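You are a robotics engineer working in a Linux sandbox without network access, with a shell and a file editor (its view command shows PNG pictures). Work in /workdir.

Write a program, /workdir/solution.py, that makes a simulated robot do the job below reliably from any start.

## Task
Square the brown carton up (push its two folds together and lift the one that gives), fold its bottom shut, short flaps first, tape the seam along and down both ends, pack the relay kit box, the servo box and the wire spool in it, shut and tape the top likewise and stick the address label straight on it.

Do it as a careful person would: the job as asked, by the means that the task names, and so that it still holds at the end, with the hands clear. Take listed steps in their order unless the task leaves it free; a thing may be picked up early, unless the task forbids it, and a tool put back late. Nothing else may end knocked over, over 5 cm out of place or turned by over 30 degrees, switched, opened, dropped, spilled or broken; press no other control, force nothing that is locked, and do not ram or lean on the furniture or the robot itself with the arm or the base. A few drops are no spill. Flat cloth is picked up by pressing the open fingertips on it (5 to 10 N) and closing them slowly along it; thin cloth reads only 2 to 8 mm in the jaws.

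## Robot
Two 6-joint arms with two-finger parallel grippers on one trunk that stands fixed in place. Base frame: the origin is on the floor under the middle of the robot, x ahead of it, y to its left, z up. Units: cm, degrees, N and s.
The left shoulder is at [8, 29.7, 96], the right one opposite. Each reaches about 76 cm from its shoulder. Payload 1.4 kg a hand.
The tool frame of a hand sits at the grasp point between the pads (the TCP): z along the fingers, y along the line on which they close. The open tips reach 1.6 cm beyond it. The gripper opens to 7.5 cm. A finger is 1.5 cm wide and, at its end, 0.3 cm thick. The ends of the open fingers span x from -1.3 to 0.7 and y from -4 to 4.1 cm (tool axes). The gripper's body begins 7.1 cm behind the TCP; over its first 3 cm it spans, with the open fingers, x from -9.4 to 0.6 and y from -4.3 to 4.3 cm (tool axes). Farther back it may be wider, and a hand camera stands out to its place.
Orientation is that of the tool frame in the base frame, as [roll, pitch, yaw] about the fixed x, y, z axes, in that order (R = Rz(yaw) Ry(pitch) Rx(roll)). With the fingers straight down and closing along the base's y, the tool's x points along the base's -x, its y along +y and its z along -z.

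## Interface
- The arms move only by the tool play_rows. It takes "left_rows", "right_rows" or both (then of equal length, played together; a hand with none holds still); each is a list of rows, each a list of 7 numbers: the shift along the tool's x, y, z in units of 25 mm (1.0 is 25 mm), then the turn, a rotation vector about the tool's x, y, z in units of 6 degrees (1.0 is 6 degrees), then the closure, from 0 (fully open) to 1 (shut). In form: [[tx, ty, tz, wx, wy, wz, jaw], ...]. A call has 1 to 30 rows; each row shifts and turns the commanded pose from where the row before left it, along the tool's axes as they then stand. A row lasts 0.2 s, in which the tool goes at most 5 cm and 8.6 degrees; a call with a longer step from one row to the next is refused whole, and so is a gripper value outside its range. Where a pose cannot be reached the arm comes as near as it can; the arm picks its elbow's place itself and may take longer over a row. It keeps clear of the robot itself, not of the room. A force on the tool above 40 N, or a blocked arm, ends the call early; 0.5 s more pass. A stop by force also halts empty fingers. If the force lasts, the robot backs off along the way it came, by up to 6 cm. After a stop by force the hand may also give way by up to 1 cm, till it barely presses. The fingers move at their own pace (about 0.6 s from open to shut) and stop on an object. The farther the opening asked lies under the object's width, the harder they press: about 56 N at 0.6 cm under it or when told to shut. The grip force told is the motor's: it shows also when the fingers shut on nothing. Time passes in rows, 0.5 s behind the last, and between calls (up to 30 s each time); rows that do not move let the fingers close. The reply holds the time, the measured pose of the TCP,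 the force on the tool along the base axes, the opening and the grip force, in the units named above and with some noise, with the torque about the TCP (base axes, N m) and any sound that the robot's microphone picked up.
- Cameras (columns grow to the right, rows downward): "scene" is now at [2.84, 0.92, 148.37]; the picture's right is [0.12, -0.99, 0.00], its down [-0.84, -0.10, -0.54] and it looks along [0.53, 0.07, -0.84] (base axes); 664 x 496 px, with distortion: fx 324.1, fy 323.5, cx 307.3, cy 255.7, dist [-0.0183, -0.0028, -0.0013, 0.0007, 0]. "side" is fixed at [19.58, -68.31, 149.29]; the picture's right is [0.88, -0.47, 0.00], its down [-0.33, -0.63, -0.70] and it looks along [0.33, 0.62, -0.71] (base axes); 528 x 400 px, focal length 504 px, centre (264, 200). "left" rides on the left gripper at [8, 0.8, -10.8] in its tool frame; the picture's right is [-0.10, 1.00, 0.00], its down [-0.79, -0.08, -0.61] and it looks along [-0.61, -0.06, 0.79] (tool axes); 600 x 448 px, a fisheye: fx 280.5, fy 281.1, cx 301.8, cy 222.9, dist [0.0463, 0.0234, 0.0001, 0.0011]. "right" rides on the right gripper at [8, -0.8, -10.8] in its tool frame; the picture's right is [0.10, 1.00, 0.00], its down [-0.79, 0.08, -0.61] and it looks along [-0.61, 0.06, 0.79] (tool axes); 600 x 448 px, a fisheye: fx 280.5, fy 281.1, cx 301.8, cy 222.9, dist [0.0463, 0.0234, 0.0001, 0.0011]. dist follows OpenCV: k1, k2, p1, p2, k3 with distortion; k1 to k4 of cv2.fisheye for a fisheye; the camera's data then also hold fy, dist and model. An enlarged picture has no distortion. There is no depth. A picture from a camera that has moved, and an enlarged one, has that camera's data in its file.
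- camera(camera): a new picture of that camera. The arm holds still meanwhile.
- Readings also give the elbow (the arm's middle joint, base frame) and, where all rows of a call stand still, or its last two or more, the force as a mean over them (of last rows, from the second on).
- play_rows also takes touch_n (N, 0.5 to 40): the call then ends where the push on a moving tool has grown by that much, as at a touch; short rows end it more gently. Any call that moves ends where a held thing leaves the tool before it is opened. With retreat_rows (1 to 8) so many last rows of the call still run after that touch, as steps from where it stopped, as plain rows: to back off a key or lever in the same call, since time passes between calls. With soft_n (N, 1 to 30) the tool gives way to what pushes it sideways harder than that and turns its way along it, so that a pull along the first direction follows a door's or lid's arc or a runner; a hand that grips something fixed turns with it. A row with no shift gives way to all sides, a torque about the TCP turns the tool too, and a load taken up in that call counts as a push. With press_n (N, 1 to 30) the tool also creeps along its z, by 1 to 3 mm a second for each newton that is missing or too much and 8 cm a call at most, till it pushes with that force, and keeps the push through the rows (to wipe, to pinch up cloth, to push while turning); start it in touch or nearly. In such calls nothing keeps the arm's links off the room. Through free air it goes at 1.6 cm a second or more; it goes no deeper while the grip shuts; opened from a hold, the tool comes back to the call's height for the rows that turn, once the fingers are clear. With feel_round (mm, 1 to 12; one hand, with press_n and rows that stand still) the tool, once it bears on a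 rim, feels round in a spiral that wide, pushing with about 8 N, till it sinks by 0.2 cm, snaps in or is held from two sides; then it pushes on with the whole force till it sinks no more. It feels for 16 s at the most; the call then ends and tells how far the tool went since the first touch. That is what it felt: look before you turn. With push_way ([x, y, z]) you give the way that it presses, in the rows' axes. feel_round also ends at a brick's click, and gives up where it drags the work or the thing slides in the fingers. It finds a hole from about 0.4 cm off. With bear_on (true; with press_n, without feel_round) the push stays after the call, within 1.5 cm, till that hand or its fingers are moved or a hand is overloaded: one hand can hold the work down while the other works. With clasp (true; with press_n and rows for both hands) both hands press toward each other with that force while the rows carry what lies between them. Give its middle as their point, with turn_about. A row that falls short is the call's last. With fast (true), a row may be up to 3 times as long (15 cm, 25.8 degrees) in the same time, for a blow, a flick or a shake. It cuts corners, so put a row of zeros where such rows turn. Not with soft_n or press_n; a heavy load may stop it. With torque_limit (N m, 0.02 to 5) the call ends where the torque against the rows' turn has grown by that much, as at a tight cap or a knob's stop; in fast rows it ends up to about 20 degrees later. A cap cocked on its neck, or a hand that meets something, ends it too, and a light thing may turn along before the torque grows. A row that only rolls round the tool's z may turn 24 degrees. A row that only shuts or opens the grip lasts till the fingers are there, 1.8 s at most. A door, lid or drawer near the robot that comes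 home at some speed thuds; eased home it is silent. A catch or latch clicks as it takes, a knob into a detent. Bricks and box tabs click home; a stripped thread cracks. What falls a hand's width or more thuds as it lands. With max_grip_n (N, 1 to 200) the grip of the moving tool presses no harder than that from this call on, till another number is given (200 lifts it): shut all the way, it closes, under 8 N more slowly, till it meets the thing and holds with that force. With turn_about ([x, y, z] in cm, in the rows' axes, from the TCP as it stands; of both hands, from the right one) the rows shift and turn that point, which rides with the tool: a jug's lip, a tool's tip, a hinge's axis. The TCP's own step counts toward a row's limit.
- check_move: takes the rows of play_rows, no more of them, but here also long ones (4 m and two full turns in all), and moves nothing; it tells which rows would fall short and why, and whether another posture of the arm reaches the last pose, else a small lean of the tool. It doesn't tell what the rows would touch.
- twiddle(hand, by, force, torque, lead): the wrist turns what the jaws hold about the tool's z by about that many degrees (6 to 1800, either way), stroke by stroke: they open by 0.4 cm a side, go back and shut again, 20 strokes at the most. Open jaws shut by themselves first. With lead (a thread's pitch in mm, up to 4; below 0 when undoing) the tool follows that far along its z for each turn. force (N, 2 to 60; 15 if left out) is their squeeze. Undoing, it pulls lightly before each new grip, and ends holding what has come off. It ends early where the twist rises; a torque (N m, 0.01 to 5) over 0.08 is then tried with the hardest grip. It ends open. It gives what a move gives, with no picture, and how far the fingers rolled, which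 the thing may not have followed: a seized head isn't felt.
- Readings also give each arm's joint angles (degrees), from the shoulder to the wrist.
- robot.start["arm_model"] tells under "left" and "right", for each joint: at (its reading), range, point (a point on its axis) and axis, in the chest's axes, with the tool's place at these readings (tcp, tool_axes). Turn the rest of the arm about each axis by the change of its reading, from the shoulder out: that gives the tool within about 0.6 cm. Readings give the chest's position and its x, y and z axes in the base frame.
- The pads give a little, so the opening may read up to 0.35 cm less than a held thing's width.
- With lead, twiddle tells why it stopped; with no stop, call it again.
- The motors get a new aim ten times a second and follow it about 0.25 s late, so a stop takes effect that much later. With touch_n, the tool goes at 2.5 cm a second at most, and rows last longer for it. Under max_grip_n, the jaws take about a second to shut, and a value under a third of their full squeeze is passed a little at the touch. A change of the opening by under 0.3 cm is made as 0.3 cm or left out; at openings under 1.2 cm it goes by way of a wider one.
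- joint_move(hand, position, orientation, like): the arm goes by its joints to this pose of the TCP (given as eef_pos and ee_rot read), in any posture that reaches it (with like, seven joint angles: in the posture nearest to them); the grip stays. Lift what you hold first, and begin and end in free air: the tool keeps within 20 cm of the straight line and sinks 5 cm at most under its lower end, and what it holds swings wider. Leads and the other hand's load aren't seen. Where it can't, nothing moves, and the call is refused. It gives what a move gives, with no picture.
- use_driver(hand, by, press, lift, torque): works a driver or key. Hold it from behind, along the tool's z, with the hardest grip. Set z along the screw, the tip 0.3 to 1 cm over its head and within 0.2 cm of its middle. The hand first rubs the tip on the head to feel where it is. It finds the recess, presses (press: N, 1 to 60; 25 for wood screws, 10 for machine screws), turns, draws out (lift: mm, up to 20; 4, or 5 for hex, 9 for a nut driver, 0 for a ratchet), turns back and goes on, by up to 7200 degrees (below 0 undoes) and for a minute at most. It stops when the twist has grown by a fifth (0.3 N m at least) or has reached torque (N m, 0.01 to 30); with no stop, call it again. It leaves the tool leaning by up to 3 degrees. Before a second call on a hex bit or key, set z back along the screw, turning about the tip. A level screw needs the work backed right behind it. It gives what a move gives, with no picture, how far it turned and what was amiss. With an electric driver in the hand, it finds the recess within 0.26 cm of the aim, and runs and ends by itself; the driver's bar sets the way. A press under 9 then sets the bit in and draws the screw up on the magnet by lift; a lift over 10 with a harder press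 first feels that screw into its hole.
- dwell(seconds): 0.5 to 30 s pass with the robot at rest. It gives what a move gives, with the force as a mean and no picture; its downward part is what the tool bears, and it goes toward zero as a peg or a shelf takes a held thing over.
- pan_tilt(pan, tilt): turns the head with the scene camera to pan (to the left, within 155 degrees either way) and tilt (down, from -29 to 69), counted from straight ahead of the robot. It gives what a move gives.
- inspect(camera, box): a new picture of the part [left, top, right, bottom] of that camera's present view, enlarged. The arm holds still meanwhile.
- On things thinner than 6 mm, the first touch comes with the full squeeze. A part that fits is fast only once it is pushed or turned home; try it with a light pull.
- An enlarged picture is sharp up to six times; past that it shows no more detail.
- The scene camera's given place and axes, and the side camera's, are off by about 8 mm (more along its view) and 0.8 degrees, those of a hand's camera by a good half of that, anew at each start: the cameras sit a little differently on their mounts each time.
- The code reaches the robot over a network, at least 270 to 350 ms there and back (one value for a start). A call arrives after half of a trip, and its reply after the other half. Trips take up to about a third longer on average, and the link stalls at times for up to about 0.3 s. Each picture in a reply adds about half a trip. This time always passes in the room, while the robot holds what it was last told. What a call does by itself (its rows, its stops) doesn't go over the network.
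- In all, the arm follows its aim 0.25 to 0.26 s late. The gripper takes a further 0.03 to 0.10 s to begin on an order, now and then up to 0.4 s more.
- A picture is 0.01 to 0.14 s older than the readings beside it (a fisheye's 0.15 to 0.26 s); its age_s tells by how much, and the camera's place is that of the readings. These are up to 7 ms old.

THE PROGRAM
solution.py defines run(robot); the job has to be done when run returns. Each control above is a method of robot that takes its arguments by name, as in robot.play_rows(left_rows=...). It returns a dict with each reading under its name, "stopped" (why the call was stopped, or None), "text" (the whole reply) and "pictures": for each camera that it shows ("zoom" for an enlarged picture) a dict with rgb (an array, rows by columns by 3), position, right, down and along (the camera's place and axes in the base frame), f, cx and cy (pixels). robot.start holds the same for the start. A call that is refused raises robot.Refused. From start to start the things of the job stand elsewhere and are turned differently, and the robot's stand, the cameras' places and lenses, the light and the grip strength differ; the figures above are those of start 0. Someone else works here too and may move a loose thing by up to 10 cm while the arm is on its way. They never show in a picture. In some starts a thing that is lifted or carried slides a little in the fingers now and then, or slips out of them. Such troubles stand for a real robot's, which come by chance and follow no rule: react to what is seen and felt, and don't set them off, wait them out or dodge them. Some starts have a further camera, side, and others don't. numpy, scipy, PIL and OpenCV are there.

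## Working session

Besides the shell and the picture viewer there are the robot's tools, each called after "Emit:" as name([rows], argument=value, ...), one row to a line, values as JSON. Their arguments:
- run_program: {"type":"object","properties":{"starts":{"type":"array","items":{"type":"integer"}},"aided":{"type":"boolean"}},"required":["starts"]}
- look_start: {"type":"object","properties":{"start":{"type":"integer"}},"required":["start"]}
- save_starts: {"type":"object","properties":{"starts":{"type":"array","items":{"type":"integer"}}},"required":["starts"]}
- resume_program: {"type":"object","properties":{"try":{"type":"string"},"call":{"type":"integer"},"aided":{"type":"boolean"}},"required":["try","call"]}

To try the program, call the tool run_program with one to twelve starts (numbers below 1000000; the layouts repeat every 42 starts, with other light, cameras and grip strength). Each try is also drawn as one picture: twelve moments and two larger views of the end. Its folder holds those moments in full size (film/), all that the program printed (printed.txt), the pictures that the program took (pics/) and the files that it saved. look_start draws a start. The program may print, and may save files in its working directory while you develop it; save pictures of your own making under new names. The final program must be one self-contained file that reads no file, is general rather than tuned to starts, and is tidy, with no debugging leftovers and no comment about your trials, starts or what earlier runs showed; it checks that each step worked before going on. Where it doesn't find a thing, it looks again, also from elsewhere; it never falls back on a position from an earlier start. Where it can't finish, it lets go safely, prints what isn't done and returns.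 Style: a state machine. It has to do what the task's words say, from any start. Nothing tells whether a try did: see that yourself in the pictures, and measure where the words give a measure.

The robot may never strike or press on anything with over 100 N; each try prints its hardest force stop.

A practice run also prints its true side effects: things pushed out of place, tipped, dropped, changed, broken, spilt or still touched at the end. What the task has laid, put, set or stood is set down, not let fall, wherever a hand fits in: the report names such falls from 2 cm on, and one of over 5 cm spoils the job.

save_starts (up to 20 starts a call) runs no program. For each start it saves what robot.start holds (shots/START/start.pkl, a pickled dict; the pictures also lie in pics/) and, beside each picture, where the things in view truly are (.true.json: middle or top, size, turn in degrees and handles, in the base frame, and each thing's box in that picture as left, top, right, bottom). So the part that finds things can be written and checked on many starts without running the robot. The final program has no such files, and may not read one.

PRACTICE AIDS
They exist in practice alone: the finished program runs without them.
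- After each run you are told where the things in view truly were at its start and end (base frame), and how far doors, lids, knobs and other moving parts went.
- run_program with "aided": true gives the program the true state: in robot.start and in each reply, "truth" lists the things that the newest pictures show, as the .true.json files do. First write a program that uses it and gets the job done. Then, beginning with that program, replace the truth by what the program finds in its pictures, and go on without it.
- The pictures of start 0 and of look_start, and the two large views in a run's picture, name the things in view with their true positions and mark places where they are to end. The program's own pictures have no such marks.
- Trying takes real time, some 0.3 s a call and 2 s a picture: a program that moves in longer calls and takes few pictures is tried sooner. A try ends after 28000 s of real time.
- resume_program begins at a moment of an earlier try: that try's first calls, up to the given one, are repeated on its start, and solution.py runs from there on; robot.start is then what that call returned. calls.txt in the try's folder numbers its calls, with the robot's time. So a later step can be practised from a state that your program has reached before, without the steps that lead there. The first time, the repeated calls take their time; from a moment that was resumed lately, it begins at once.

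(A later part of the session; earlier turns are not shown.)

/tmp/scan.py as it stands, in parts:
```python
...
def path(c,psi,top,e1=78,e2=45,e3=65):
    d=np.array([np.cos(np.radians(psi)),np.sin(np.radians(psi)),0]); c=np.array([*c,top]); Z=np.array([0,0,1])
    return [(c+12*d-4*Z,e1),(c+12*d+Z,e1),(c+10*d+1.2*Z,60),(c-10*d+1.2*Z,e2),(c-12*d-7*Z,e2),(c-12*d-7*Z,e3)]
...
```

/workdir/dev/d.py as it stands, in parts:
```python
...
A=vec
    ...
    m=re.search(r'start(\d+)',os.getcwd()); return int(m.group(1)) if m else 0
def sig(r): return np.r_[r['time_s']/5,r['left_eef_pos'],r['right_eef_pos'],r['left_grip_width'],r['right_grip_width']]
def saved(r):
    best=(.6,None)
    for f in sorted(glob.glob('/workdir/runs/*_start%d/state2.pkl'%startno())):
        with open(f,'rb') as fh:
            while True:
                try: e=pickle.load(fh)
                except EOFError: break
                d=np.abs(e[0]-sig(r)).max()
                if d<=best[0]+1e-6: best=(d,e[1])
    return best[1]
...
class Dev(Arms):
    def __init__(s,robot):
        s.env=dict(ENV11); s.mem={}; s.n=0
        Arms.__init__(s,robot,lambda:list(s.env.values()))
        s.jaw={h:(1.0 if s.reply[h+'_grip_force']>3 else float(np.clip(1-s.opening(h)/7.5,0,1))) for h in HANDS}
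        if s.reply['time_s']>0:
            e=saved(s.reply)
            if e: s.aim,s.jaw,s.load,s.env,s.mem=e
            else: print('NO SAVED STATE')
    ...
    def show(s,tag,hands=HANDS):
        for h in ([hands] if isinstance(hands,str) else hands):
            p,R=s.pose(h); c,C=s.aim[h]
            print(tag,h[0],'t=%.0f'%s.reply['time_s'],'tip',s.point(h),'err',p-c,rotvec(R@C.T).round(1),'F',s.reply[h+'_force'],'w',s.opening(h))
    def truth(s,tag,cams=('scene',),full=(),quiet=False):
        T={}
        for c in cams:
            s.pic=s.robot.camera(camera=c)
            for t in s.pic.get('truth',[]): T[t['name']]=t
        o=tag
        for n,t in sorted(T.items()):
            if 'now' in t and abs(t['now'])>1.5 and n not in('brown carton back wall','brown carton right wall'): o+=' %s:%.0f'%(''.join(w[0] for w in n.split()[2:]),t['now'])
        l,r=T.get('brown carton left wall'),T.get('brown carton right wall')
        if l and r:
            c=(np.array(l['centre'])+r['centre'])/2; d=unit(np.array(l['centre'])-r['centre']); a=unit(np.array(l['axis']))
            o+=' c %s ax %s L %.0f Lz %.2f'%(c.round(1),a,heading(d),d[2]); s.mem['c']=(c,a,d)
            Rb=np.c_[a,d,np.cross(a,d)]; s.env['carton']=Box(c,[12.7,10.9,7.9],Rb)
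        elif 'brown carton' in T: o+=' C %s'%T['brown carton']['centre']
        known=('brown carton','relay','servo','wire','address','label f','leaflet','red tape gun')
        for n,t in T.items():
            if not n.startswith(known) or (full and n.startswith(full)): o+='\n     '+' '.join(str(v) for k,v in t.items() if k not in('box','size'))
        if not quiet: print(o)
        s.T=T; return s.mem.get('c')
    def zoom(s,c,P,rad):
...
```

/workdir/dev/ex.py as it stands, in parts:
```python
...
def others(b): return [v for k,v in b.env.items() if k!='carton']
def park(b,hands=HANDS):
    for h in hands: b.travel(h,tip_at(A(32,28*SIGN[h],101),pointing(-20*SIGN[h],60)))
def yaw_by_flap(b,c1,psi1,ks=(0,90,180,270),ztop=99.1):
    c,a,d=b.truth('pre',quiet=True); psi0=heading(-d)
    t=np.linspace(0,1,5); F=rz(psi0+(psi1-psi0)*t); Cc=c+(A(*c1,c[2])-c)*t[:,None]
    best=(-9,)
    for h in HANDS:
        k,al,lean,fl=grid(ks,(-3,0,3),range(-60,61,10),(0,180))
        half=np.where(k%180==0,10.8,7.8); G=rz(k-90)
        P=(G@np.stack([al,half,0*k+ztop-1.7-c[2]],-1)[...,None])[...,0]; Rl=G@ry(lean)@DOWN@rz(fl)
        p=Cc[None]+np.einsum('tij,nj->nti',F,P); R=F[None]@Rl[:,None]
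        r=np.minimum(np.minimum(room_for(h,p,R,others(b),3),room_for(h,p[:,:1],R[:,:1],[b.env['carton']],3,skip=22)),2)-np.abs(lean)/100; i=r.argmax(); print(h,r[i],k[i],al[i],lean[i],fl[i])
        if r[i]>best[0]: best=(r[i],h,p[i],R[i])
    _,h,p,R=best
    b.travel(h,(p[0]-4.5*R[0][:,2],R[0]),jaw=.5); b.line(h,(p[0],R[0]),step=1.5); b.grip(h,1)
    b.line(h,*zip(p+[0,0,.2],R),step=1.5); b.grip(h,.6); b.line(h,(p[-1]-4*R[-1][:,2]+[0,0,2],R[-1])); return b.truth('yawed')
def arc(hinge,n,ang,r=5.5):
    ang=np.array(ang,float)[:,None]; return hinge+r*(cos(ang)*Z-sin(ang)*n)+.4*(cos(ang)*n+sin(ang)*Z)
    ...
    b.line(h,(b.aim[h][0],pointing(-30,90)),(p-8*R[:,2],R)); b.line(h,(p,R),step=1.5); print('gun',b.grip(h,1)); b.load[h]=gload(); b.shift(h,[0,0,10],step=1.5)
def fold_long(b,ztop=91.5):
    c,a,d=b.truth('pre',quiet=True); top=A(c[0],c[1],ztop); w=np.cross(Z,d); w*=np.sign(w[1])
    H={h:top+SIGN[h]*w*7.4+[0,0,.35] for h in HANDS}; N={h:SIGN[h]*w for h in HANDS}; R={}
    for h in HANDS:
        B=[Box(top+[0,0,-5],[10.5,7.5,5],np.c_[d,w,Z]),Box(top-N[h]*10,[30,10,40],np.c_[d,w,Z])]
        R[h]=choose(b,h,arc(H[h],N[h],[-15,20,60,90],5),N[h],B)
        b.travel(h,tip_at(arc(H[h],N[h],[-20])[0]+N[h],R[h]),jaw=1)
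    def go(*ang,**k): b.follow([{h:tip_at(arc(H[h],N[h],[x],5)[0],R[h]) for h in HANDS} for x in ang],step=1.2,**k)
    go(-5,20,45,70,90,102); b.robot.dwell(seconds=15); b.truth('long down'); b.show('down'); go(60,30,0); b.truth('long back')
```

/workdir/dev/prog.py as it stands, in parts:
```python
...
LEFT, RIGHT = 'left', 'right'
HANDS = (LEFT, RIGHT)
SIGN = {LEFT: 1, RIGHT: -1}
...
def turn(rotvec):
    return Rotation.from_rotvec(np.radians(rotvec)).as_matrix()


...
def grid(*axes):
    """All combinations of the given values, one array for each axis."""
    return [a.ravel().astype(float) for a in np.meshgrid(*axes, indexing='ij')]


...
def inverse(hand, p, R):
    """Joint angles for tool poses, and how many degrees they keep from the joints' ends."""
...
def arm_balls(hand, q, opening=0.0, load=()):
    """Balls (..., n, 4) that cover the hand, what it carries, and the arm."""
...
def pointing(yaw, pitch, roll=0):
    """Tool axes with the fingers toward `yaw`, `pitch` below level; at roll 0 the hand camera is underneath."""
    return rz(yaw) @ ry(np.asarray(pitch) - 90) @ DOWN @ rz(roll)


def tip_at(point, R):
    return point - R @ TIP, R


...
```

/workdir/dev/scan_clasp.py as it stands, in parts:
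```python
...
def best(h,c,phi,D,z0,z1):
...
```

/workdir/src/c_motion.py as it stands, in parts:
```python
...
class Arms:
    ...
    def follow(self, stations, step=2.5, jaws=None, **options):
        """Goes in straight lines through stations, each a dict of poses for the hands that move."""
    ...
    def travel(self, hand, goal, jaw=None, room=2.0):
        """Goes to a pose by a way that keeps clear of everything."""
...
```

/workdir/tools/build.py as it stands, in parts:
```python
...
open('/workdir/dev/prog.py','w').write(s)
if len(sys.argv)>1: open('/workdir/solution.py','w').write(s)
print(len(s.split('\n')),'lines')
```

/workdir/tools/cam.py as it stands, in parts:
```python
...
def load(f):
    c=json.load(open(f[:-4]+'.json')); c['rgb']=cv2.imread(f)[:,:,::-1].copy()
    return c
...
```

Emit:
resume_program(try="030_start11", call=114, aided=true)

```text
start 11: the program crashed; ended at 198 s after 2 calls; force stops 0; side effects: none; picture: runs/034_start11/film.png
truly, at the start (base frame, cm): brown carton middle [44.5, -8.5, 74.2], turned -90.0 degrees; relay kit box middle [50.6, 24.2, 75.5], turned -28.0 degrees; brown carton inside top [40.0, -8.5, 81.8], turned -90.0 degrees; servo box middle [30.6, 17.1, 75.7], turned 8.0 degrees; wire spool middle [39.3, 26.0, 75.6], turned 77.0 degrees; address label middle [55.5, 12.5, 81.5], turned -90.0 degrees; brown carton left bottom flap middle [36.0, -5.5, 74.8], turned to 0.0 degrees (shut 90.0, open 0.0); brown carton front bottom flap middle [35.6, -8.5, 74.2], turned to 0.0 degrees (shut 90.0, open 0.0); brown carton left wall middle [44.5, -5.5, 74.8], turned to 2.0 degrees (shut 90.0, open 0.0); brown carton back bottom flap middle [35.6, -23.5, 75.1], turned to 0.0 degrees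 (shut 90.0, open 0.0); brown carton right bottom flap middle [36.0, -26.5, 74.4], turned to -0.0 degrees (shut 90.0, open 0.0); brown carton back wall middle [44.5, -23.5, 75.1], turned to 178.0 degrees (shut 90.0, open 0.0); brown carton left top flap middle [53.0, -5.5, 74.8], turned to 0.0 degrees (shut 90.0, open 0.0); brown carton right wall middle [44.5, -26.5, 74.4], turned to 2.0 degrees (shut 90.0, open 0.0); brown carton front top flap middle [53.4, -8.5, 74.2], turned to 0.0 degrees (shut 90.0, open 0.0); label feeder middle [58.1, 12.5, 77.7], turned -90.0 degrees
truly, at the end (base frame, cm): brown carton middle [37.3, -9.8, 86.6], turned -107.0 degrees; relay kit box middle [50.6, 24.2, 75.5], turned -28.0 degrees; brown carton inside top [44.7, -12.0, 91.1], turned -107.0 degrees; servo box middle [30.6, 17.1, 75.7], turned 8.0 degrees; wire spool middle [39.3, 26.0, 75.6], turned 77.0 degrees; address label middle [55.5, 12.5, 81.5], turned -90.0 degrees; brown carton left bottom flap middle [46.7, -5.3, 91.9], turned to 81.0 degrees (shut 90.0, open 0.0); brown carton front bottom flap middle [37.3, -9.8, 95.5], turned to -1.4 degrees (shut 90.0, open 0.0); brown carton back bottom flap middle [52.2, -14.1, 95.5], turned to -1.4 degrees (shut 90.0, open 0.0); brown carton left wall middle [47.8, -1.7, 86.6], turned to 90.5 degrees (shut 90.0, open 0.0); brown carton right bottom flap middle [42.7, -18.6, 92.3], turned to 75.3 degrees (shut 90.0, open 0.0); brown carton back wall middle [52.1, -14.0, 86.6], turned to 89.5 degrees (shut 90.0, open 0.0); brown carton right wall middle [41.7, -22.2, 86.6], turned to 90.5 degrees (shut 90.0, open 0.0); brown carton left top flap middle [47.8, -1.7, 78.2], turned to 1.1 degrees (shut 90.0, open 0.0); brown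 carton front top flap middle [37.3, -9.8, 77.8], turned to -0.3 degrees (shut 90.0, open 0.0); brown carton back top flap middle [52.0, -14.0, 77.8], turned to 1.3 degrees (shut 90.0, open 0.0)
truly, parts that move: brown carton left bottom flap turns from 90 (shut) to 0 (open) degrees: 0 at the start, 0 to 81 on the way, 81 at the end; brown carton front bottom flap turns from 90 (shut) to 0 (open) degrees: 0 at the start, -1.4 to 0 on the way, -1.4 at the end; brown carton left wall turns from 90 (shut) to 0 (open) degrees: 2 at the start, 2 to 90.5 on the way, 90.5 at the end; brown carton back bottom flap turns from 90 (shut) to 0 (open) degrees: 0 at the start, -1.4 to 0 on the way, -1.4 at the end; brown carton right bottom flap turns from 90 (shut) to 0 (open) degrees: -0 at the start, -0 to 75.3 on the way, 75.3 at the end; brown carton back wall turns from 90 (shut) to 0 (open) degrees: 178 at the start, 89.5 to 178 on the way, 89.5 at the end; brown carton left top flap turns from 90 (shut) to 0 (open) degrees: 0 at the start, 0 to 1.1 on the way, 1.1 at the end; brown carton right wall turns from 90 (shut) to 0 (open) degrees: 2 at the start, 2 to 90.5 on the way, 90.5 at the end
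start lbf:81 lw:90 rbf:75 c [ 44.8 -12.   86.6] ax [0. 0. 1.] L 73 Lz 0.00
left 0.1 -15.0 50.0 0.0
right -0.0 -165.0 80.0 -60.0
Traceback (most recent call last):
  File "solution.py", line 10, in run
    b.travel(h,tip_at(H[h]+[0,0,9]-3*N[h],R[h]),jaw=1)
    ~~~~~~~~^^^^^^^^^^^^^^^^^^^^^^^^^^^^^^^^^^^^^^^^^^
  File "/workdir/dev/prog.py", line 305, in travel
    raise Failed('a pose is out of reach')
prog.Failed: a pose is out of reach
```

```bash
cd /workdir && cat > dev/mock.py <<'E'
"""dry run of solution.py from a saved state: python3 dev/mock.py RUNDIR [time_s]"""
import sys,os,pickle,runpy,json,glob,tempfile
sys.path.insert(0,'/workdir/dev')
import d
from d import *
run=sys.argv[1]; E=[]
with open(run+'/state2.pkl','rb') as fh:
    while True:
        try: E.append(pickle.load(fh))
        except EOFError: break
e=E[-1] if len(sys.argv)<3 else min(E,key=lambda e:abs(e[0][0]*5-float(sys.argv[2])))
class Robot:
    class Refused(Exception): pass
    def __init__(s):
        s.P=dict(e[1][0]); s.j=dict(e[1][1]); s.t=1; s.start=s.rep()
    def rep(s):
        r=dict(time_s=s.t,stopped=None,text='',pictures={})
        for h in HANDS:
            r[h+'_eef_pos']=list(s.P[h][0]); r[h+'_ee_rot']=list(Rotation.from_matrix(s.P[h][1]).as_euler('xyz',degrees=True)); r[h+'_grip_width']=7.5*(1-s.j[h]); r[h+'_grip_force']=0; r[h+'_force']=[0,0,0]; r[h+'_torque']=[0,0,0]
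        return r
    def play_rows(s,**k):
        for h in HANDS:
            for w in k.get(h+'_rows',[]):
                assert np.linalg.norm(w[:3])<=2.001 and np.linalg.norm(w[3:6])<=8.6/6,w
                p,R=s.P[h]; s.P[h]=(p+R@w[:3]*2.5,R@turn(np.array(w[3:6])*6)); s.j[h]=w[6]; s.t+=.2
        return s.rep()
    def dwell(s,seconds): return s.rep()
    def camera(s,camera): return dict(truth=list(e[1][4].get('T',{}).values()),pictures={})
d.saved=lambda r:e[1]; d.Dev.zoom=lambda *a:None
if 'T' not in e[1][4]: e[1][4]['T']={}
os.chdir(tempfile.mkdtemp())
runpy.run_path('/workdir/solution.py')['run'](Robot())
E
sed -i "s/s.T=T; return s.mem.get('c')/s.T=T; s.mem['T']=T; return s.mem.get('c')/" dev/d.py
cat > solution.py <<'E'
import sys; sys.path.insert(0,'/workdir/dev')
from ex import *
def run(robot):
    b=Dev(robot)
    c,a,d=b.truth('start'); top=A(c[0],c[1],91.5); w=np.cross(Z,d)
    H={h:top+SIGN[h]*d*10.4 for h in HANDS}; N={h:SIGN[h]*d for h in HANDS}; R={LEFT:pointing(-75,55,0),RIGHT:pointing(30,60,30)}
    for h in HANDS: b.travel(h,tip_at(H[h]+[0,0,9]-3*N[h],R[h]),jaw=1)
    def go(*ang,**k): b.follow([{h:tip_at(arc(H[h],N[h],[x],5.5)[0],R[h]) for h in HANDS} for x in ang],step=1.2,**k)
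    go(50,70,95,115,138); b.truth('135'); robot.dwell(seconds=30); go(100,60); b.truth('back')
    go(95,115,138); robot.dwell(seconds=30); robot.dwell(seconds=30); go(100,60); b.truth('back')
    go(95,115,135,152); b.truth('150'); b.show('150'); go(165); b.truth('165'); b.show('165'); go(135,100,60); b.truth('back')
    park(b); b.truth('end')
E
python3 dev/mock.py runs/030_start11 2>&1 | cut -c1-100 | tail -4
```

```text
                    ~~~~~~~~^^^^^^^^^^^^^^^^^^^^^^^^^^^^^^^^^^^^^^^^^^
  File "/workdir/dev/prog.py", line 305, in travel
    raise Failed('a pose is out of reach')
prog.Failed: a pose is out of reach
```

Emit:
resume_program(try="030_start11", call=114, aided=true)

```text
start 11: the program crashed; ended at 194 s after 1 calls; force stops 0; side effects: none; picture: runs/035_start11/film.png
truly, at the start (base frame, cm): brown carton middle [44.5, -8.5, 74.2], turned -90.0 degrees; relay kit box middle [50.6, 24.2, 75.5], turned -28.0 degrees; brown carton inside top [40.0, -8.5, 81.8], turned -90.0 degrees; servo box middle [30.6, 17.1, 75.7], turned 8.0 degrees; wire spool middle [39.3, 26.0, 75.6], turned 77.0 degrees; address label middle [55.5, 12.5, 81.5], turned -90.0 degrees; brown carton left bottom flap middle [36.0, -5.5, 74.8], turned to 0.0 degrees (shut 90.0, open 0.0); brown carton front bottom flap middle [35.6, -8.5, 74.2], turned to 0.0 degrees (shut 90.0, open 0.0); brown carton left wall middle [44.5, -5.5, 74.8], turned to 2.0 degrees (shut 90.0, open 0.0); brown carton back bottom flap middle [35.6, -23.5, 75.1], turned to 0.0 degrees (shut 90.0, open 0.0); brown carton right bottom flap middle [36.0, -26.5, 74.4], turned to -0.0 degrees (shut 90.0, open 0.0); brown carton back wall middle [44.5, -23.5, 75.1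], turned to 178.0 degrees (shut 90.0, open 0.0); brown carton left top flap middle [53.0, -5.5, 74.8], turned to 0.0 degrees (shut 90.0, open 0.0); brown carton right wall middle [44.5, -26.5, 74.4], turned to 2.0 degrees (shut 90.0, open 0.0); brown carton front top flap middle [53.4, -8.5, 74.2], turned to 0.0 degrees (shut 90.0, open 0.0); label feeder middle [58.1, 12.5, 77.7], turned -90.0 degrees
truly, at the end (base frame, cm): brown carton middle [37.3, -9.8, 86.6], turned -107.0 degrees; relay kit box middle [50.6, 24.2, 75.5], turned -28.0 degrees; brown carton inside top [44.7, -12.0, 91.1], turned -107.0 degrees; servo box middle [30.6, 17.1, 75.7], turned 8.0 degrees; wire spool middle [39.3, 26.0, 75.6], turned 77.0 degrees; address label middle [55.5, 12.5, 81.5], turned -90.0 degrees; brown carton right bottom flap middle [42.7, -18.6, 92.3], turned to 75.3 degrees (shut 90.0, open 0.0); brown carton right wall middle [41.7, -22.2, 86.6], turned to 90.5 degrees (shut 90.0, open 0.0); brown carton front bottom flap middle [37.3, -9.8, 95.5], turned to -1.4 degrees (shut 90.0, open 0.0); brown carton back bottom flap middle [52.2, -14.1, 95.5], turned to -1.4 degrees (shut 90.0, open 0.0); brown carton right top flap middle [41.7, -22.1, 78.2], turned to 0.1 degrees (shut 90.0, open 0.0); brown carton left bottom flap middle [46.7, -5.3, 91.9], turned to 81.0 degrees (shut 90.0, open 0.0); brown carton back wall middle [52.1, -14.0, 86.6], turned to 89.5 degrees (shut 90.0, open 0.0); brown carton front top flap middle [37.3, -9.8, 77.8], turned to -0.3 degrees (shut 90.0, open 0.0); brown carton left wall middle [47.8, -1.7, 86.6], turned to 90.5 degrees (shut 90.0, open 0.0); red tape gun middle [45.9, -45.1, 76.9], turned 2.0 degrees
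truly, parts that move: brown carton left bottom flap turns from 90 (shut) to 0 (open) degrees: 0 at the start, 0 to 81 on the way, 81 at the end; brown carton front bottom flap turns from 90 (shut) to 0 (open) degrees: 0 at the start, -1.4 to 0 on the way, -1.4 at the end; brown carton left wall turns from 90 (shut) to 0 (open) degrees: 2 at the start, 2 to 90.5 on the way, 90.5 at the end; brown carton back bottom flap turns from 90 (shut) to 0 (open) degrees: 0 at the start, -1.4 to 0 on the way, -1.4 at the end; brown carton right bottom flap turns from 90 (shut) to 0 (open) degrees: -0 at the start, -0 to 75.3 on the way, 75.3 at the end; brown carton back wall turns from 90 (shut) to 0 (open) degrees: 178 at the start, 89.5 to 178 on the way, 89.5 at the end; brown carton left top flap turns from 90 (shut) to 0 (open) degrees: 0 at the start, 0 to 0 on the way, 0 at the end; brown carton right wall turns from 90 (shut) to 0 (open) degrees: 2 at the start, 2 to 90.5 on the way, 90.5 at the end
start lbf:81 lw:90 rbf:75 c [ 44.8 -12.   86.6] ax [0. 0. 1.] L 73 Lz 0.00
Traceback (most recent call last):
  File "solution.py", line 7, in run
    for h in HANDS: b.travel(h,tip_at(H[h]+[0,0,9]-3*N[h],R[h]),jaw=1)
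                    ~~~~~~~~^^^^^^^^^^^^^^^^^^^^^^^^^^^^^^^^^^^^^^^^^^
  File "/workdir/dev/prog.py", line 305, in travel
    raise Failed('a pose is out of reach')
prog.Failed: a pose is out of reach
```

```bash
cd /workdir && sed -i 's/tip_at(H\[h\]+\[0,0,9\]-3\*N\[h\],R\[h\])/tip_at(arc(H[h],N[h],[40])[0],R[h])/; s/pointing(-75,55,0)/pointing(-75,50,0)/' solution.py && python3 dev/mock.py runs/030_start11 2>&1 | cut -c1-100 | tail -12
```

```text
start
135
back
back
150
150 l t=20 tip [46.88 -4.8  86.83] err [0. 0. 0.] [-0. -0.  0.] F [0, 0, 0] w 0.0
150 r t=20 tip [ 42.62 -19.1   86.83] err [0. 0. 0.] [-0.  0.  0.] F [0, 0, 0] w 0.0
165
165 l t=21 tip [47.2  -3.72 86.29] err [0. 0. 0.] [-0. -0.  0.] F [0, 0, 0] w 0.0
165 r t=21 tip [ 42.3  -20.18  86.29] err [0. 0. 0.] [-0.  0.  0.] F [0, 0, 0] w 0.0
back
end
```

Emit:
resume_program(try="030_start11", call=114, aided=true)

```text
start 11: the program ran to its end; ended at 318 s after 22 calls; force stops 0; side effects: none; picture: runs/036_start11/film.png
truly, at the start (base frame, cm): brown carton middle [44.5, -8.5, 74.2], turned -90.0 degrees; relay kit box middle [50.6, 24.2, 75.5], turned -28.0 degrees; brown carton inside top [40.0, -8.5, 81.8], turned -90.0 degrees; servo box middle [30.6, 17.1, 75.7], turned 8.0 degrees; wire spool middle [39.3, 26.0, 75.6], turned 77.0 degrees; address label middle [55.5, 12.5, 81.5], turned -90.0 degrees; brown carton left bottom flap middle [36.0, -5.5, 74.8], turned to 0.0 degrees (shut 90.0, open 0.0); brown carton front bottom flap middle [35.6, -8.5, 74.2], turned to 0.0 degrees (shut 90.0, open 0.0); brown carton left wall middle [44.5, -5.5, 74.8], turned to 2.0 degrees (shut 90.0, open 0.0); brown carton back bottom flap middle [35.6, -23.5,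 75.1], turned to 0.0 degrees (shut 90.0, open 0.0); brown carton right bottom flap middle [36.0, -26.5, 74.4], turned to -0.0 degrees (shut 90.0, open 0.0); brown carton back wall middle [44.5, -23.5, 75.1], turned to 178.0 degrees (shut 90.0, open 0.0); brown carton left top flap middle [53.0, -5.5, 74.8], turned to 0.0 degrees (shut 90.0, open 0.0); brown carton right wall middle [44.5, -26.5, 74.4], turned to 2.0 degrees (shut 90.0, open 0.0); brown carton front top flap middle [53.4, -8.5, 74.2], turned to 0.0 degrees (shut 90.0, open 0.0); label feeder middle [58.1, 12.5, 77.7], turned -90.0 degrees
truly, at the end (base frame, cm): brown carton middle [37.9, -9.6, 86.6], turned -106.0 degrees; relay kit box middle [50.6, 24.2, 75.5], turned -28.0 degrees; brown carton inside top [45.3, -11.6, 91.1], turned -106.0 degrees; servo box middle [30.6, 17.1, 75.7], turned 8.0 degrees; wire spool middle [39.3, 26.0, 75.6], turned 77.0 degrees; address label middle [55.5, 12.5, 81.5], turned -90.0 degrees; brown carton right bottom flap middle [43.4, -18.5, 91.9], turned to 81.6 degrees (shut 90.0, open 0.0); brown carton right wall middle [42.3, -22.1, 86.6], turned to 88.3 degrees (shut 90.0, open 0.0); brown carton front bottom flap middle [37.8, -9.5, 95.5], turned to -1.2 degrees (shut 90.0, open 0.0); brown carton back bottom flap middle [52.6, -14.2, 95.5], turned to -1.3 degrees (shut 90.0, open 0.0); brown carton right top flap middle [42.3, -22.1, 78.2], turned to 0.1 degrees (shut 90.0, open 0.0); brown carton left bottom flap middle [47.0, -5.2, 91.7], turned to 84.0 degrees (shut 90.0, open 0.0); brown carton back wall middle [52.5, -14.2, 86.6], turned to 91.7 degrees (shut 90.0, open 0.0); brown carton front top flap middle [37.9, -9.5, 77.8], turned to -0.3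 degrees (shut 90.0, open 0.0); red tape gun middle [45.9, -45.1, 76.9], turned 2.0 degrees; brown carton left wall middle [48.1, -1.6, 86.6], turned to 88.3 degrees (shut 90.0, open 0.0)
truly, parts that move: brown carton left bottom flap turns from 90 (shut) to 0 (open) degrees: 0 at the start, 0 to 138.7 on the way, 84 at the end; brown carton front bottom flap turns from 90 (shut) to 0 (open) degrees: 0 at the start, -1.4 to 0 on the way, -1.2 at the end; brown carton left wall turns from 90 (shut) to 0 (open) degrees: 2 at the start, 2 to 90.5 on the way, 88.3 at the end; brown carton back bottom flap turns from 90 (shut) to 0 (open) degrees: 0 at the start, -1.4 to 0 on the way, -1.3 at the end; brown carton right bottom flap turns from 90 (shut) to 0 (open) degrees: -0 at the start, -0 to 139.2 on the way, 81.6 at the end; brown carton back wall turns from 90 (shut) to 0 (open) degrees: 178 at the start, 89.5 to 178 on the way, 91.7 at the end; brown carton left top flap turns from 90 (shut) to 0 (open) degrees: 0 at the start, 0 to 1.1 on the way, 1 at the end; brown carton right wall turns from 90 (shut) to 0 (open) degrees: 2 at the start, 2 to 90.5 on the way, 88.3 at the end
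start lbf:81 lw:90 rbf:75 c [ 44.8 -12.   86.6] ax [0. 0. 1.] L 73 Lz 0.00
135 lbf:137 lw:90 rbf:128 c [ 44.8 -11.9  86.6] ax [0. 0. 1.] L 73 Lz 0.00
back lbf:84 lw:90 rbf:78 c [ 44.9 -11.9  86.6] ax [0. 0. 1.] L 74 Lz 0.00
back lbf:84 lw:90 rbf:78 c [ 45.  -11.9  86.6] ax [0. 0. 1.] L 74 Lz 0.00
150 ftf:-3 lbf:136 lw:89 rbf:139 c [ 45.4 -12.   86.6] ax [0. 0. 1.] L 74 Lz 0.00
150 l t=306 tip [46.77 -6.13 88.24] err [-0.1  -1.26  1.34] [-3.6 -0.6 -1.2] F [2.3, -6.7, 9.6] w 0.0
150 r t=306 tip [ 42.74 -18.34  87.76] err [0.11 0.71 0.91] [ 1.9 -0.5  0.5] F [1.2, 2.6, 3.9] w 0.0
165 ftf:-5 lbf:134 lw:89 rbf:137 c [ 45.7 -12.1  86.6] ax [0. 0. 1.] L 74 Lz 0.00
165 l t=308 tip [47.1  -6.21 88.35] err [-0.07 -2.36  1.94] [-6.1 -1.3 -2.6] F [1.2, -9.6, 8.6] w 0.0
165 r t=308 tip [ 43.07 -18.54  87.75] err [0.73 1.53 1.4 ] [ 4.3 -2.   0.8] F [4.7, 5.8, 8.5] w 0.0
back lbf:84 lw:88 rbf:82 c [ 45.2 -11.9  86.6] ax [0. 0. 1.] L 74 Lz 0.00
end lbf:84 lw:88 rbf:82 c [ 45.2 -11.9  86.6] ax [0. 0. 1.] L 74 Lz 0.00
```

```bash
cd /workdir
python3 - <<'E'
s=open('dev/ex.py').read()
i=s.index('def fold_long'); s=s[:i]+'''
def panel(hinge,n,ang,half,ln=7.5):
    u=cos(ang)*Z-sin(ang)*n; w=np.cross(Z,n); return Box(hinge+u*ln/2,[half,ln/2,.17],np.c_[w,u,np.cross(w,u)])
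def choose2(b,h,hinge,n,half,angs,r,boxes):
    yaw,pit,roll=grid(range(-180,180,15),range(30,91,10),range(-105,106,15)); R=pointing(yaw,pit,roll); sc=np.full(len(R),3.); P=arc(hinge,n,angs,r)
    for x,an in zip(P,angs):
        k=np.flatnonzero(sc>0); p=(x-R[k]@TIP)[:,None]; B=others(b)+boxes+[panel(hinge,n,an,half)]
        q,m=inverse(h,p[:,0],R[k]); ok=m>0; sc[k[~ok]]=-1; k=k[ok]; S=arm_balls(h,q[ok])
        sc[k]=np.minimum.reduce([sc[k],m[ok]/6,gap(S[:,22:],B),3*gap(S[:,8:22],B)+.5])
    i=sc.argmax(); print(h,round(sc[i],1),yaw[i],pit[i],roll[i]); return R[i]
def fold_long(b,ztop=91.5):
    c,a,d=b.truth('pre',quiet=True); top=A(c[0],c[1],ztop); w=np.cross(Z,d); w*=np.sign(w[1])
    H={h:top+SIGN[h]*w*7.6+[0,0,.25] for h in HANDS}; N={h:SIGN[h]*w for h in HANDS}; R={}
    for h in HANDS:
        B=[Box(top+[0,0,-5],[10.5,7.5,5],np.c_[d,w,Z]),Box(top-N[h]*11,[30,10,40],np.c_[d,w,Z])]
        R[h]=choose2(b,h,H[h],N[h],10.5,[-20,0,45,90],5,B)
        b.travel(h,tip_at(arc(H[h],N[h],[-20])[0]+N[h],R[h]),jaw=1)
    def go(*ang,**k): b.follow([{h:tip_at(arc(H[h],N[h],[x],5)[0],R[h]) for h in HANDS} for x in ang],step=1.2,**k)
    go(-5,20); b.truth('20'); go(45); b.truth('45'); b.show('45'); go(70,90,102); b.robot.dwell(seconds=15); b.truth('long down'); b.show('down'); go(60,30,0); b.truth('long back')
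'''
open('dev/ex.py','w').write(s)
E
cat > solution.py <<'E'
import sys; sys.path.insert(0,'/workdir/dev')
from ex import *
def run(robot):
    b=Dev(robot)
    yaw_by_flap(b,(46,-13),-35,(90,270)); fold_long(b)
E
python3 dev/mock.py runs/036_start11 2>&1 | cut -c1-100 | tail -14; tail -2 runs/036_start11/calls.txt
```

```text
right -1.0 -180.0 30.0 -105.0
Traceback (most recent call last):
  File "/workdir/dev/mock.py", line 32, in <module>
    runpy.run_path('/workdir/solution.py')['run'](Robot())
    ~~~~~~~~~~~~~~~~~~~~~~~~~~~~~~~~~~~~~~~~~~~~~^^^^^^^^^
  File "/workdir/solution.py", line 5, in run
    yaw_by_flap(b,(46,-13),-35,(90,270)); fold_long(b)
                                          ~~~~~~~~~^^^
  File "/workdir/dev/ex.py", line 67, in fold_long
    b.travel(h,tip_at(arc(H[h],N[h],[-20])[0]+N[h],R[h]),jaw=1)
    ~~~~~~~~^^^^^^^^^^^^^^^^^^^^^^^^^^^^^^^^^^^^^^^^^^^^^^^^^^^
  File "/workdir/dev/prog.py", line 305, in travel
    raise Failed('a pose is out of reach')
prog.Failed: a pose is out of reach
135 317.0 s play_rows
136 317.3 s camera
```

```bash
cd /workdir && python3 - <<'E'
s=open('dev/ex.py').read()
s=s.replace("return b.truth('yawed')","b.mem['c']=(Cc[-1],a,-rz(psi1)@X); b.env['carton']=Box(Cc[-1],[10.9,7.9,12.7],rz(psi1)); return b.truth('yawed')")
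open('dev/ex.py','w').write(s)
s=open('dev/mock.py').read()
s=s.replace("truth=list(e[1][4].get('T',{}).values())","truth=[t for t in T0.values() if 'carton' not in t['name']]").replace("class Robot:","T0=dict(e[1][4].get('T',{}))\nclass Robot:")
open('dev/mock.py','w').write(s)
E
python3 dev/mock.py runs/036_start11 2>&1 | cut -c1-100 | tail -14
```

```text
left 1.227324849896636 270.0 0.0 50.0 180.0
right -0.04068200926262241 270.0 3.0 0.0 0.0
yawed
left 2.2 -90.0 30.0 -15.0
MARGIN left 0.1
right 3.0 30.0 30.0 30.0
20
45
45 l t=20 tip [48.49 -9.44 95.57] err [ 0. -0.  0.] [-0. -0. -0.] F [0, 0, 0] w 0.0
45 r t=20 tip [ 43.51 -16.56  95.57] err [0. 0. 0.] [-0.  0. -0.] F [0, 0, 0] w 0.0
long down
down l t=22 tip [ 47.51 -10.85  91.1 ] err [ 0. -0.  0.] [-0. -0. -0.] F [0, 0, 0] w 0.0
down r t=22 tip [ 44.49 -15.15  91.1 ] err [0. 0. 0.] [-0.  0. -0.] F [0, 0, 0] w 0.0
long back
```

Emit:
resume_program(try="036_start11", call=135, aided=true)

```text
start 11: the program ran to its end; ended at 369 s after 20 calls; force stops 0; side effects: post carton front bottom is still touched; picture: runs/037_start11/film.png
truly, at the start (base frame, cm): brown carton middle [44.5, -8.5, 74.2], turned -90.0 degrees; relay kit box middle [50.6, 24.2, 75.5], turned -28.0 degrees; brown carton inside top [40.0, -8.5, 81.8], turned -90.0 degrees; servo box middle [30.6, 17.1, 75.7], turned 8.0 degrees; wire spool middle [39.3, 26.0, 75.6], turned 77.0 degrees; address label middle [55.5, 12.5, 81.5], turned -90.0 degrees; brown carton left bottom flap middle [36.0, -5.5, 74.8], turned to 0.0 degrees (shut 90.0, open 0.0); brown carton front bottom flap middle [35.6, -8.5, 74.2], turned to 0.0 degrees (shut 90.0, open 0.0); brown carton left wall middle [44.5, -5.5,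 74.8], turned to 2.0 degrees (shut 90.0, open 0.0); brown carton back bottom flap middle [35.6, -23.5, 75.1], turned to 0.0 degrees (shut 90.0, open 0.0); brown carton right bottom flap middle [36.0, -26.5, 74.4], turned to -0.0 degrees (shut 90.0, open 0.0); brown carton back wall middle [44.5, -23.5, 75.1], turned to 178.0 degrees (shut 90.0, open 0.0); brown carton left top flap middle [53.0, -5.5, 74.8], turned to 0.0 degrees (shut 90.0, open 0.0); brown carton right wall middle [44.5, -26.5, 74.4], turned to 2.0 degrees (shut 90.0, open 0.0); brown carton front top flap middle [53.4, -8.5, 74.2], turned to 0.0 degrees (shut 90.0, open 0.0); label feeder middle [58.1, 12.5, 77.7], turned -90.0 degrees
truly, at the end (base frame, cm): brown carton middle [38.7, -24.1, 86.6], turned -40.0 degrees; relay kit box middle [50.6, 24.2, 75.5], turned -28.0 degrees; brown carton inside top [43.6, -18.2, 91.1], turned -40.0 degrees; servo box middle [30.6, 17.1, 75.7], turned 8.0 degrees; wire spool middle [39.3, 26.0, 75.6], turned 77.0 degrees; address label middle [55.5, 12.5, 81.5], turned -90.0 degrees; brown carton front bottom flap middle [40.4, -21.9, 94.2], turned to 47.2 degrees (shut 90.0, open 0.0); brown carton back bottom flap middle [48.3, -12.6, 95.5], turned to 5.1 degrees (shut 90.0, open 0.0); brown carton left bottom flap middle [38.3, -13.8, 91.5], turned to 87.0 degrees (shut 90.0, open 0.0); brown carton right bottom flap middle [48.9, -22.6, 91.5], turned to 86.4 degrees (shut 90.0, open 0.0); brown carton back wall middle [48.6, -12.3, 86.6], turned to 90.4 degrees (shut 90.0, open 0.0); brown carton left wall middle [35.4, -11.3, 86.6], turned to 89.6 degrees (shut 90.0, open 0.0); brown carton right wall middle [51.8, -25.0, 86.6], turned to 89.6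 degrees (shut 90.0, open 0.0); brown carton front top flap middle [39.1, -23.6, 77.7], turned to 9.0 degrees (shut 90.0, open 0.0); brown carton back top flap middle [48.5, -12.4, 77.8], turned to 2.7 degrees (shut 90.0, open 0.0); brown carton left top flap middle [35.5, -11.3, 78.1], turned to 1.0 degrees (shut 90.0, open 0.0)
truly, parts that move: brown carton left bottom flap turns from 90 (shut) to 0 (open) degrees: 0 at the start, 0 to 138.7 on the way, 87 at the end; brown carton front bottom flap turns from 90 (shut) to 0 (open) degrees: 0 at the start, -3.4 to 85.3 on the way, 47.2 at the end; brown carton left wall turns from 90 (shut) to 0 (open) degrees: 2 at the start, 2 to 90.5 on the way, 89.6 at the end; brown carton back bottom flap turns from 90 (shut) to 0 (open) degrees: 0 at the start, -1.4 to 18.1 on the way, 5.1 at the end; brown carton right bottom flap turns from 90 (shut) to 0 (open) degrees: -0 at the start, -0 to 139.2 on the way, 86.4 at the end; brown carton back wall turns from 90 (shut) to 0 (open) degrees: 178 at the start, 89.5 to 178 on the way, 90.4 at the end; brown carton left top flap turns from 90 (shut) to 0 (open) degrees: 0 at the start, 0 to 1.1 on the way, 1 at the end; brown carton right wall turns from 90 (shut) to 0 (open) degrees: 2 at the start, 2 to 90.5 on the way, 89.6 at the end
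left 1.227324849896636 270.0 0.0 50.0 180.0
right -0.04068200926262241 270.0 3.0 0.0 0.0
yawed lbf:84 lw:87 rbf:82 c [ 47.4 -13.4  86.6] ax [0. 0. 1.] L 140 Lz 0.00
left 1.1 -90.0 30.0 0.0
MARGIN left 0.1
right 3.0 30.0 30.0 15.0
20 bbf:7 fbf:11 lbf:84 lw:89 rbf:82 c [ 47.7 -13.4  86.6] ax [0. 0. 1.] L 139 Lz 0.00
45 bbf:15 btf:3 fbf:25 ftf:-2 lbf:85 lw:89 rbf:82 c [ 48.5 -13.2  86.6] ax [0. 0. 1.] L 137 Lz 0.00
45 l t=346 tip [52.51 -8.73 95.78] err [2.11 1.33 0.24] [ 1.7 -4.9  2.9] F [13.4, 4.6, 3.9] w 0.0
45 r t=346 tip [ 44.13 -16.92  96.08] err [-0.5  -0.22  0.52] [-0.1  0.5  0.7] F [-11.8, -9.0, 8.1] w 0.0
long down bbf:12 btf:-2 fbf:85 ftf:19 lbf:89 lw:90 rbf:89 c [ 47.2 -15.4  86.4] ax [-0.02 -0.02  1.  ] L 128 Lz 0.00
down l t=349 tip [56.   -9.38 94.25] err [6.43 1.97 3.11] [  0.7 -15.3   8.8] F [12.1, 17.6, 14.9] w 0.0
down r t=349 tip [ 47.02 -14.77  94.74] err [1.21 0.58 3.47] [ 2.8 -6.1  1.1] F [-15.4, -10.3, 20.2] w 0.0
long back bbf:5 btf:3 fbf:47 ftf:9 lbf:87 lw:90 rbf:86 c [ 43.6 -18.2  86.6] ax [0. 0. 1.] L 140 Lz 0.00
```

```bash
cd /workdir && f=(runs/037_start11/pics/*scene.png); python3 - ${f[3]} ${f[4]} ${f[5]} ${f[6]} <<'E'
import sys,cv2,numpy as np
I=[cv2.resize(cv2.imread(f)[90:330,170:490],None,fx=2,fy=2,interpolation=cv2.INTER_CUBIC) for f in sys.argv[1:]]
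cv2.imwrite('view/m.png',np.vstack([np.hstack(I[:2]),np.hstack(I[2:])]))
E
```

```text
(no output)
```

View /workdir/view/m.png

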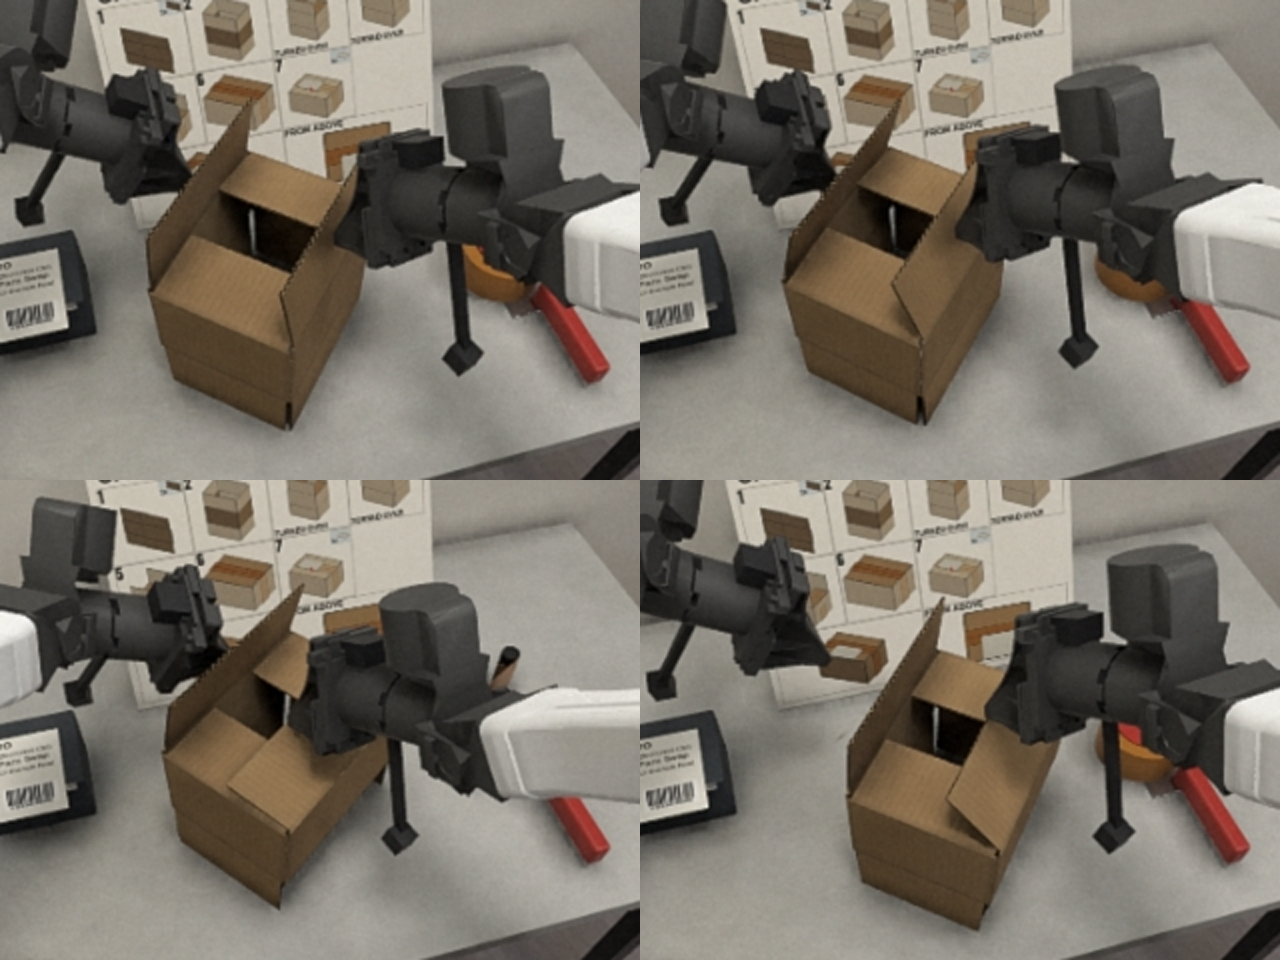

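```bash
cd /workdir
cat > dev/scan_over.py <<'E'
from ex import *
def scan(c,psi,ztop,mode):
    d=rz(psi)@X; w=np.cross(Z,d); top=A(*c,ztop); F=np.c_[d,w,Z]; out=[]
    longs=[Box(top+s*7.65*w+[0,0,-1],[10.5,.2,8.7],F) for s in (1,-1)]
    for s in (-1,1):
        n=s*d; hinge=top+n*10.5; wall=Box(hinge+[0,0,-5],[.2,7.5,5],F); best=(-9,)
        for h in HANDS:
            if mode=='pinch':
                off,lean,fl,tl=grid(np.arange(-5,5.1,1),range(-40,41,5),(0,180),(-10,0,10)); R=F@ry(tl)@rx(lean)@DOWN@rz(90+fl)
                P=np.stack([hinge-n*2+[0,0,1.5],hinge-n*1.2+[0,0,-2.8]]); op=6; B=longs+[wall]
            else:
                off,yaw,pit,roll=grid((-4,-2,0,2,4),range(-180,180,20),range(50,91,10),range(-110,111,20)); R=pointing(yaw,pit,roll); lean=pit; fl=roll
                P=arc(hinge,n,[75,155],5); op=0; B=longs+[wall]
            p=P[None]+off[:,None,None]*w-(R@TIP)[:,None]; q,m=inverse(h,p,R[:,None]); sc=m.min(1)/6; k=np.flatnonzero(sc>0)
            if not len(k): continue
            S=arm_balls(h,q[k],op); sc[k]=np.minimum(sc[k],gap(S[:,:,22:],B).min(1)); sc[k]=np.minimum(sc[k],gap(S[:,:,:22],longs).min(1))
            if mode!='pinch': sc[k]=np.minimum(sc[k],3*gap(S[:,1,8:22],[panel(hinge,n,155,7.3)])+1)
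            i=sc.argmax()
            if sc[i]>best[0]: best=(round(sc[i],1),h[0],int(off[i]),int(lean[i]),int(fl[i]))
        out.append(best)
    return out
for zt in (91.5,84.3):
  for c,psi in (((36,-10),-100),((42,-10),-100),((48,-12),-100),((36,-10),-45),((42,-12),-40),((48,-14),-30)):
    print(zt,c,psi,'pinch',scan(c,psi,zt,'pinch'),'push',scan(c,psi,zt,'push'))
E
cd dev && time python3 scan_over.py
```

```text
91.5 (36, -10) -100 pinch [(2.0, 'l', -4, 0, 180), (2.0, 'r', -4, 0, 180)] push [(2.6, 'r', 4, 50, -30), (2.6, 'l', 4, 50, 30)]
91.5 (42, -10) -100 pinch [(1.9, 'r', -4, 0, 180), (1.9, 'r', -4, 0, 180)] push [(2.6, 'r', 4, 50, -30), (2.6, 'l', 4, 50, 30)]
91.5 (48, -12) -100 pinch [(1.6, 'r', -3, 10, 180), (2.0, 'r', -4, 0, 180)] push [(2.6, 'r', 4, 50, -30), (2.2, 'r', 2, 70, -110)]
91.5 (36, -10) -45 pinch [(2.0, 'l', -4, 0, 180), (2.0, 'r', -4, 0, 180)] push [(2.5, 'r', 2, 80, 90), (2.4, 'l', -4, 50, -30)]
91.5 (42, -12) -40 pinch [(2.0, 'l', -4, 0, 180), (2.0, 'r', -4, 0, 180)] push [(2.6, 'r', 4, 50, -30), (2.6, 'r', 4, 50, 30)]
91.5 (48, -14) -30 pinch [(2.0, 'r', -4, 0, 180), (1.6, 'r', -3, 10, 180)] push [(2.5, 'r', 2, 80, 90), (2.0, 'r', 4, 50, 30)]
84.3 (36, -10) -100 pinch [(2.0, 'l', -4, 0, 180), (2.0, 'r', -4, 0, 180)] push [(2.6, 'r', 4, 50, -30), (2.6, 'l', 4, 50, 30)]
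84.3 (42, -10) -100 pinch [(2.0, 'r', -4, 0, 180), (2.0, 'r', -4, 0, 180)] push [(2.6, 'r', 4, 50, -30), (2.6, 'l', 4, 50, 30)]
84.3 (48, -12) -100 pinch [(2.0, 'r', -4, 0, 180), (2.0, 'r', -4, 0, 180)] push [(2.6, 'r', 4, 50, -30), (2.2, 'r', 2, 70, -110)]
84.3 (36, -10) -45 pinch [(2.0, 'l', -4, 0, 180), (2.0, 'r', -4, 0, 180)] push [(2.5, 'r', 2, 80, 90), (2.4, 'l', -4, 50, -30)]
84.3 (42, -12) -40 pinch [(2.0, 'l', -4, 0, 180), (2.0, 'r', -4, 0, 180)] push [(2.6, 'r', 4, 50, -30), (2.6, 'r', 4, 50, 30)]
84.3 (48, -14) -30 pinch [(2.0, 'l', 4, 0, 0), (2.0, 'r', -4, 0, 180)] push [(2.8, 'r', 0, 90, 90), (2.0, 'r', 4, 50, 30)]
real	0m5.205s
user	0m4.216s
sys	0m1.112s
```

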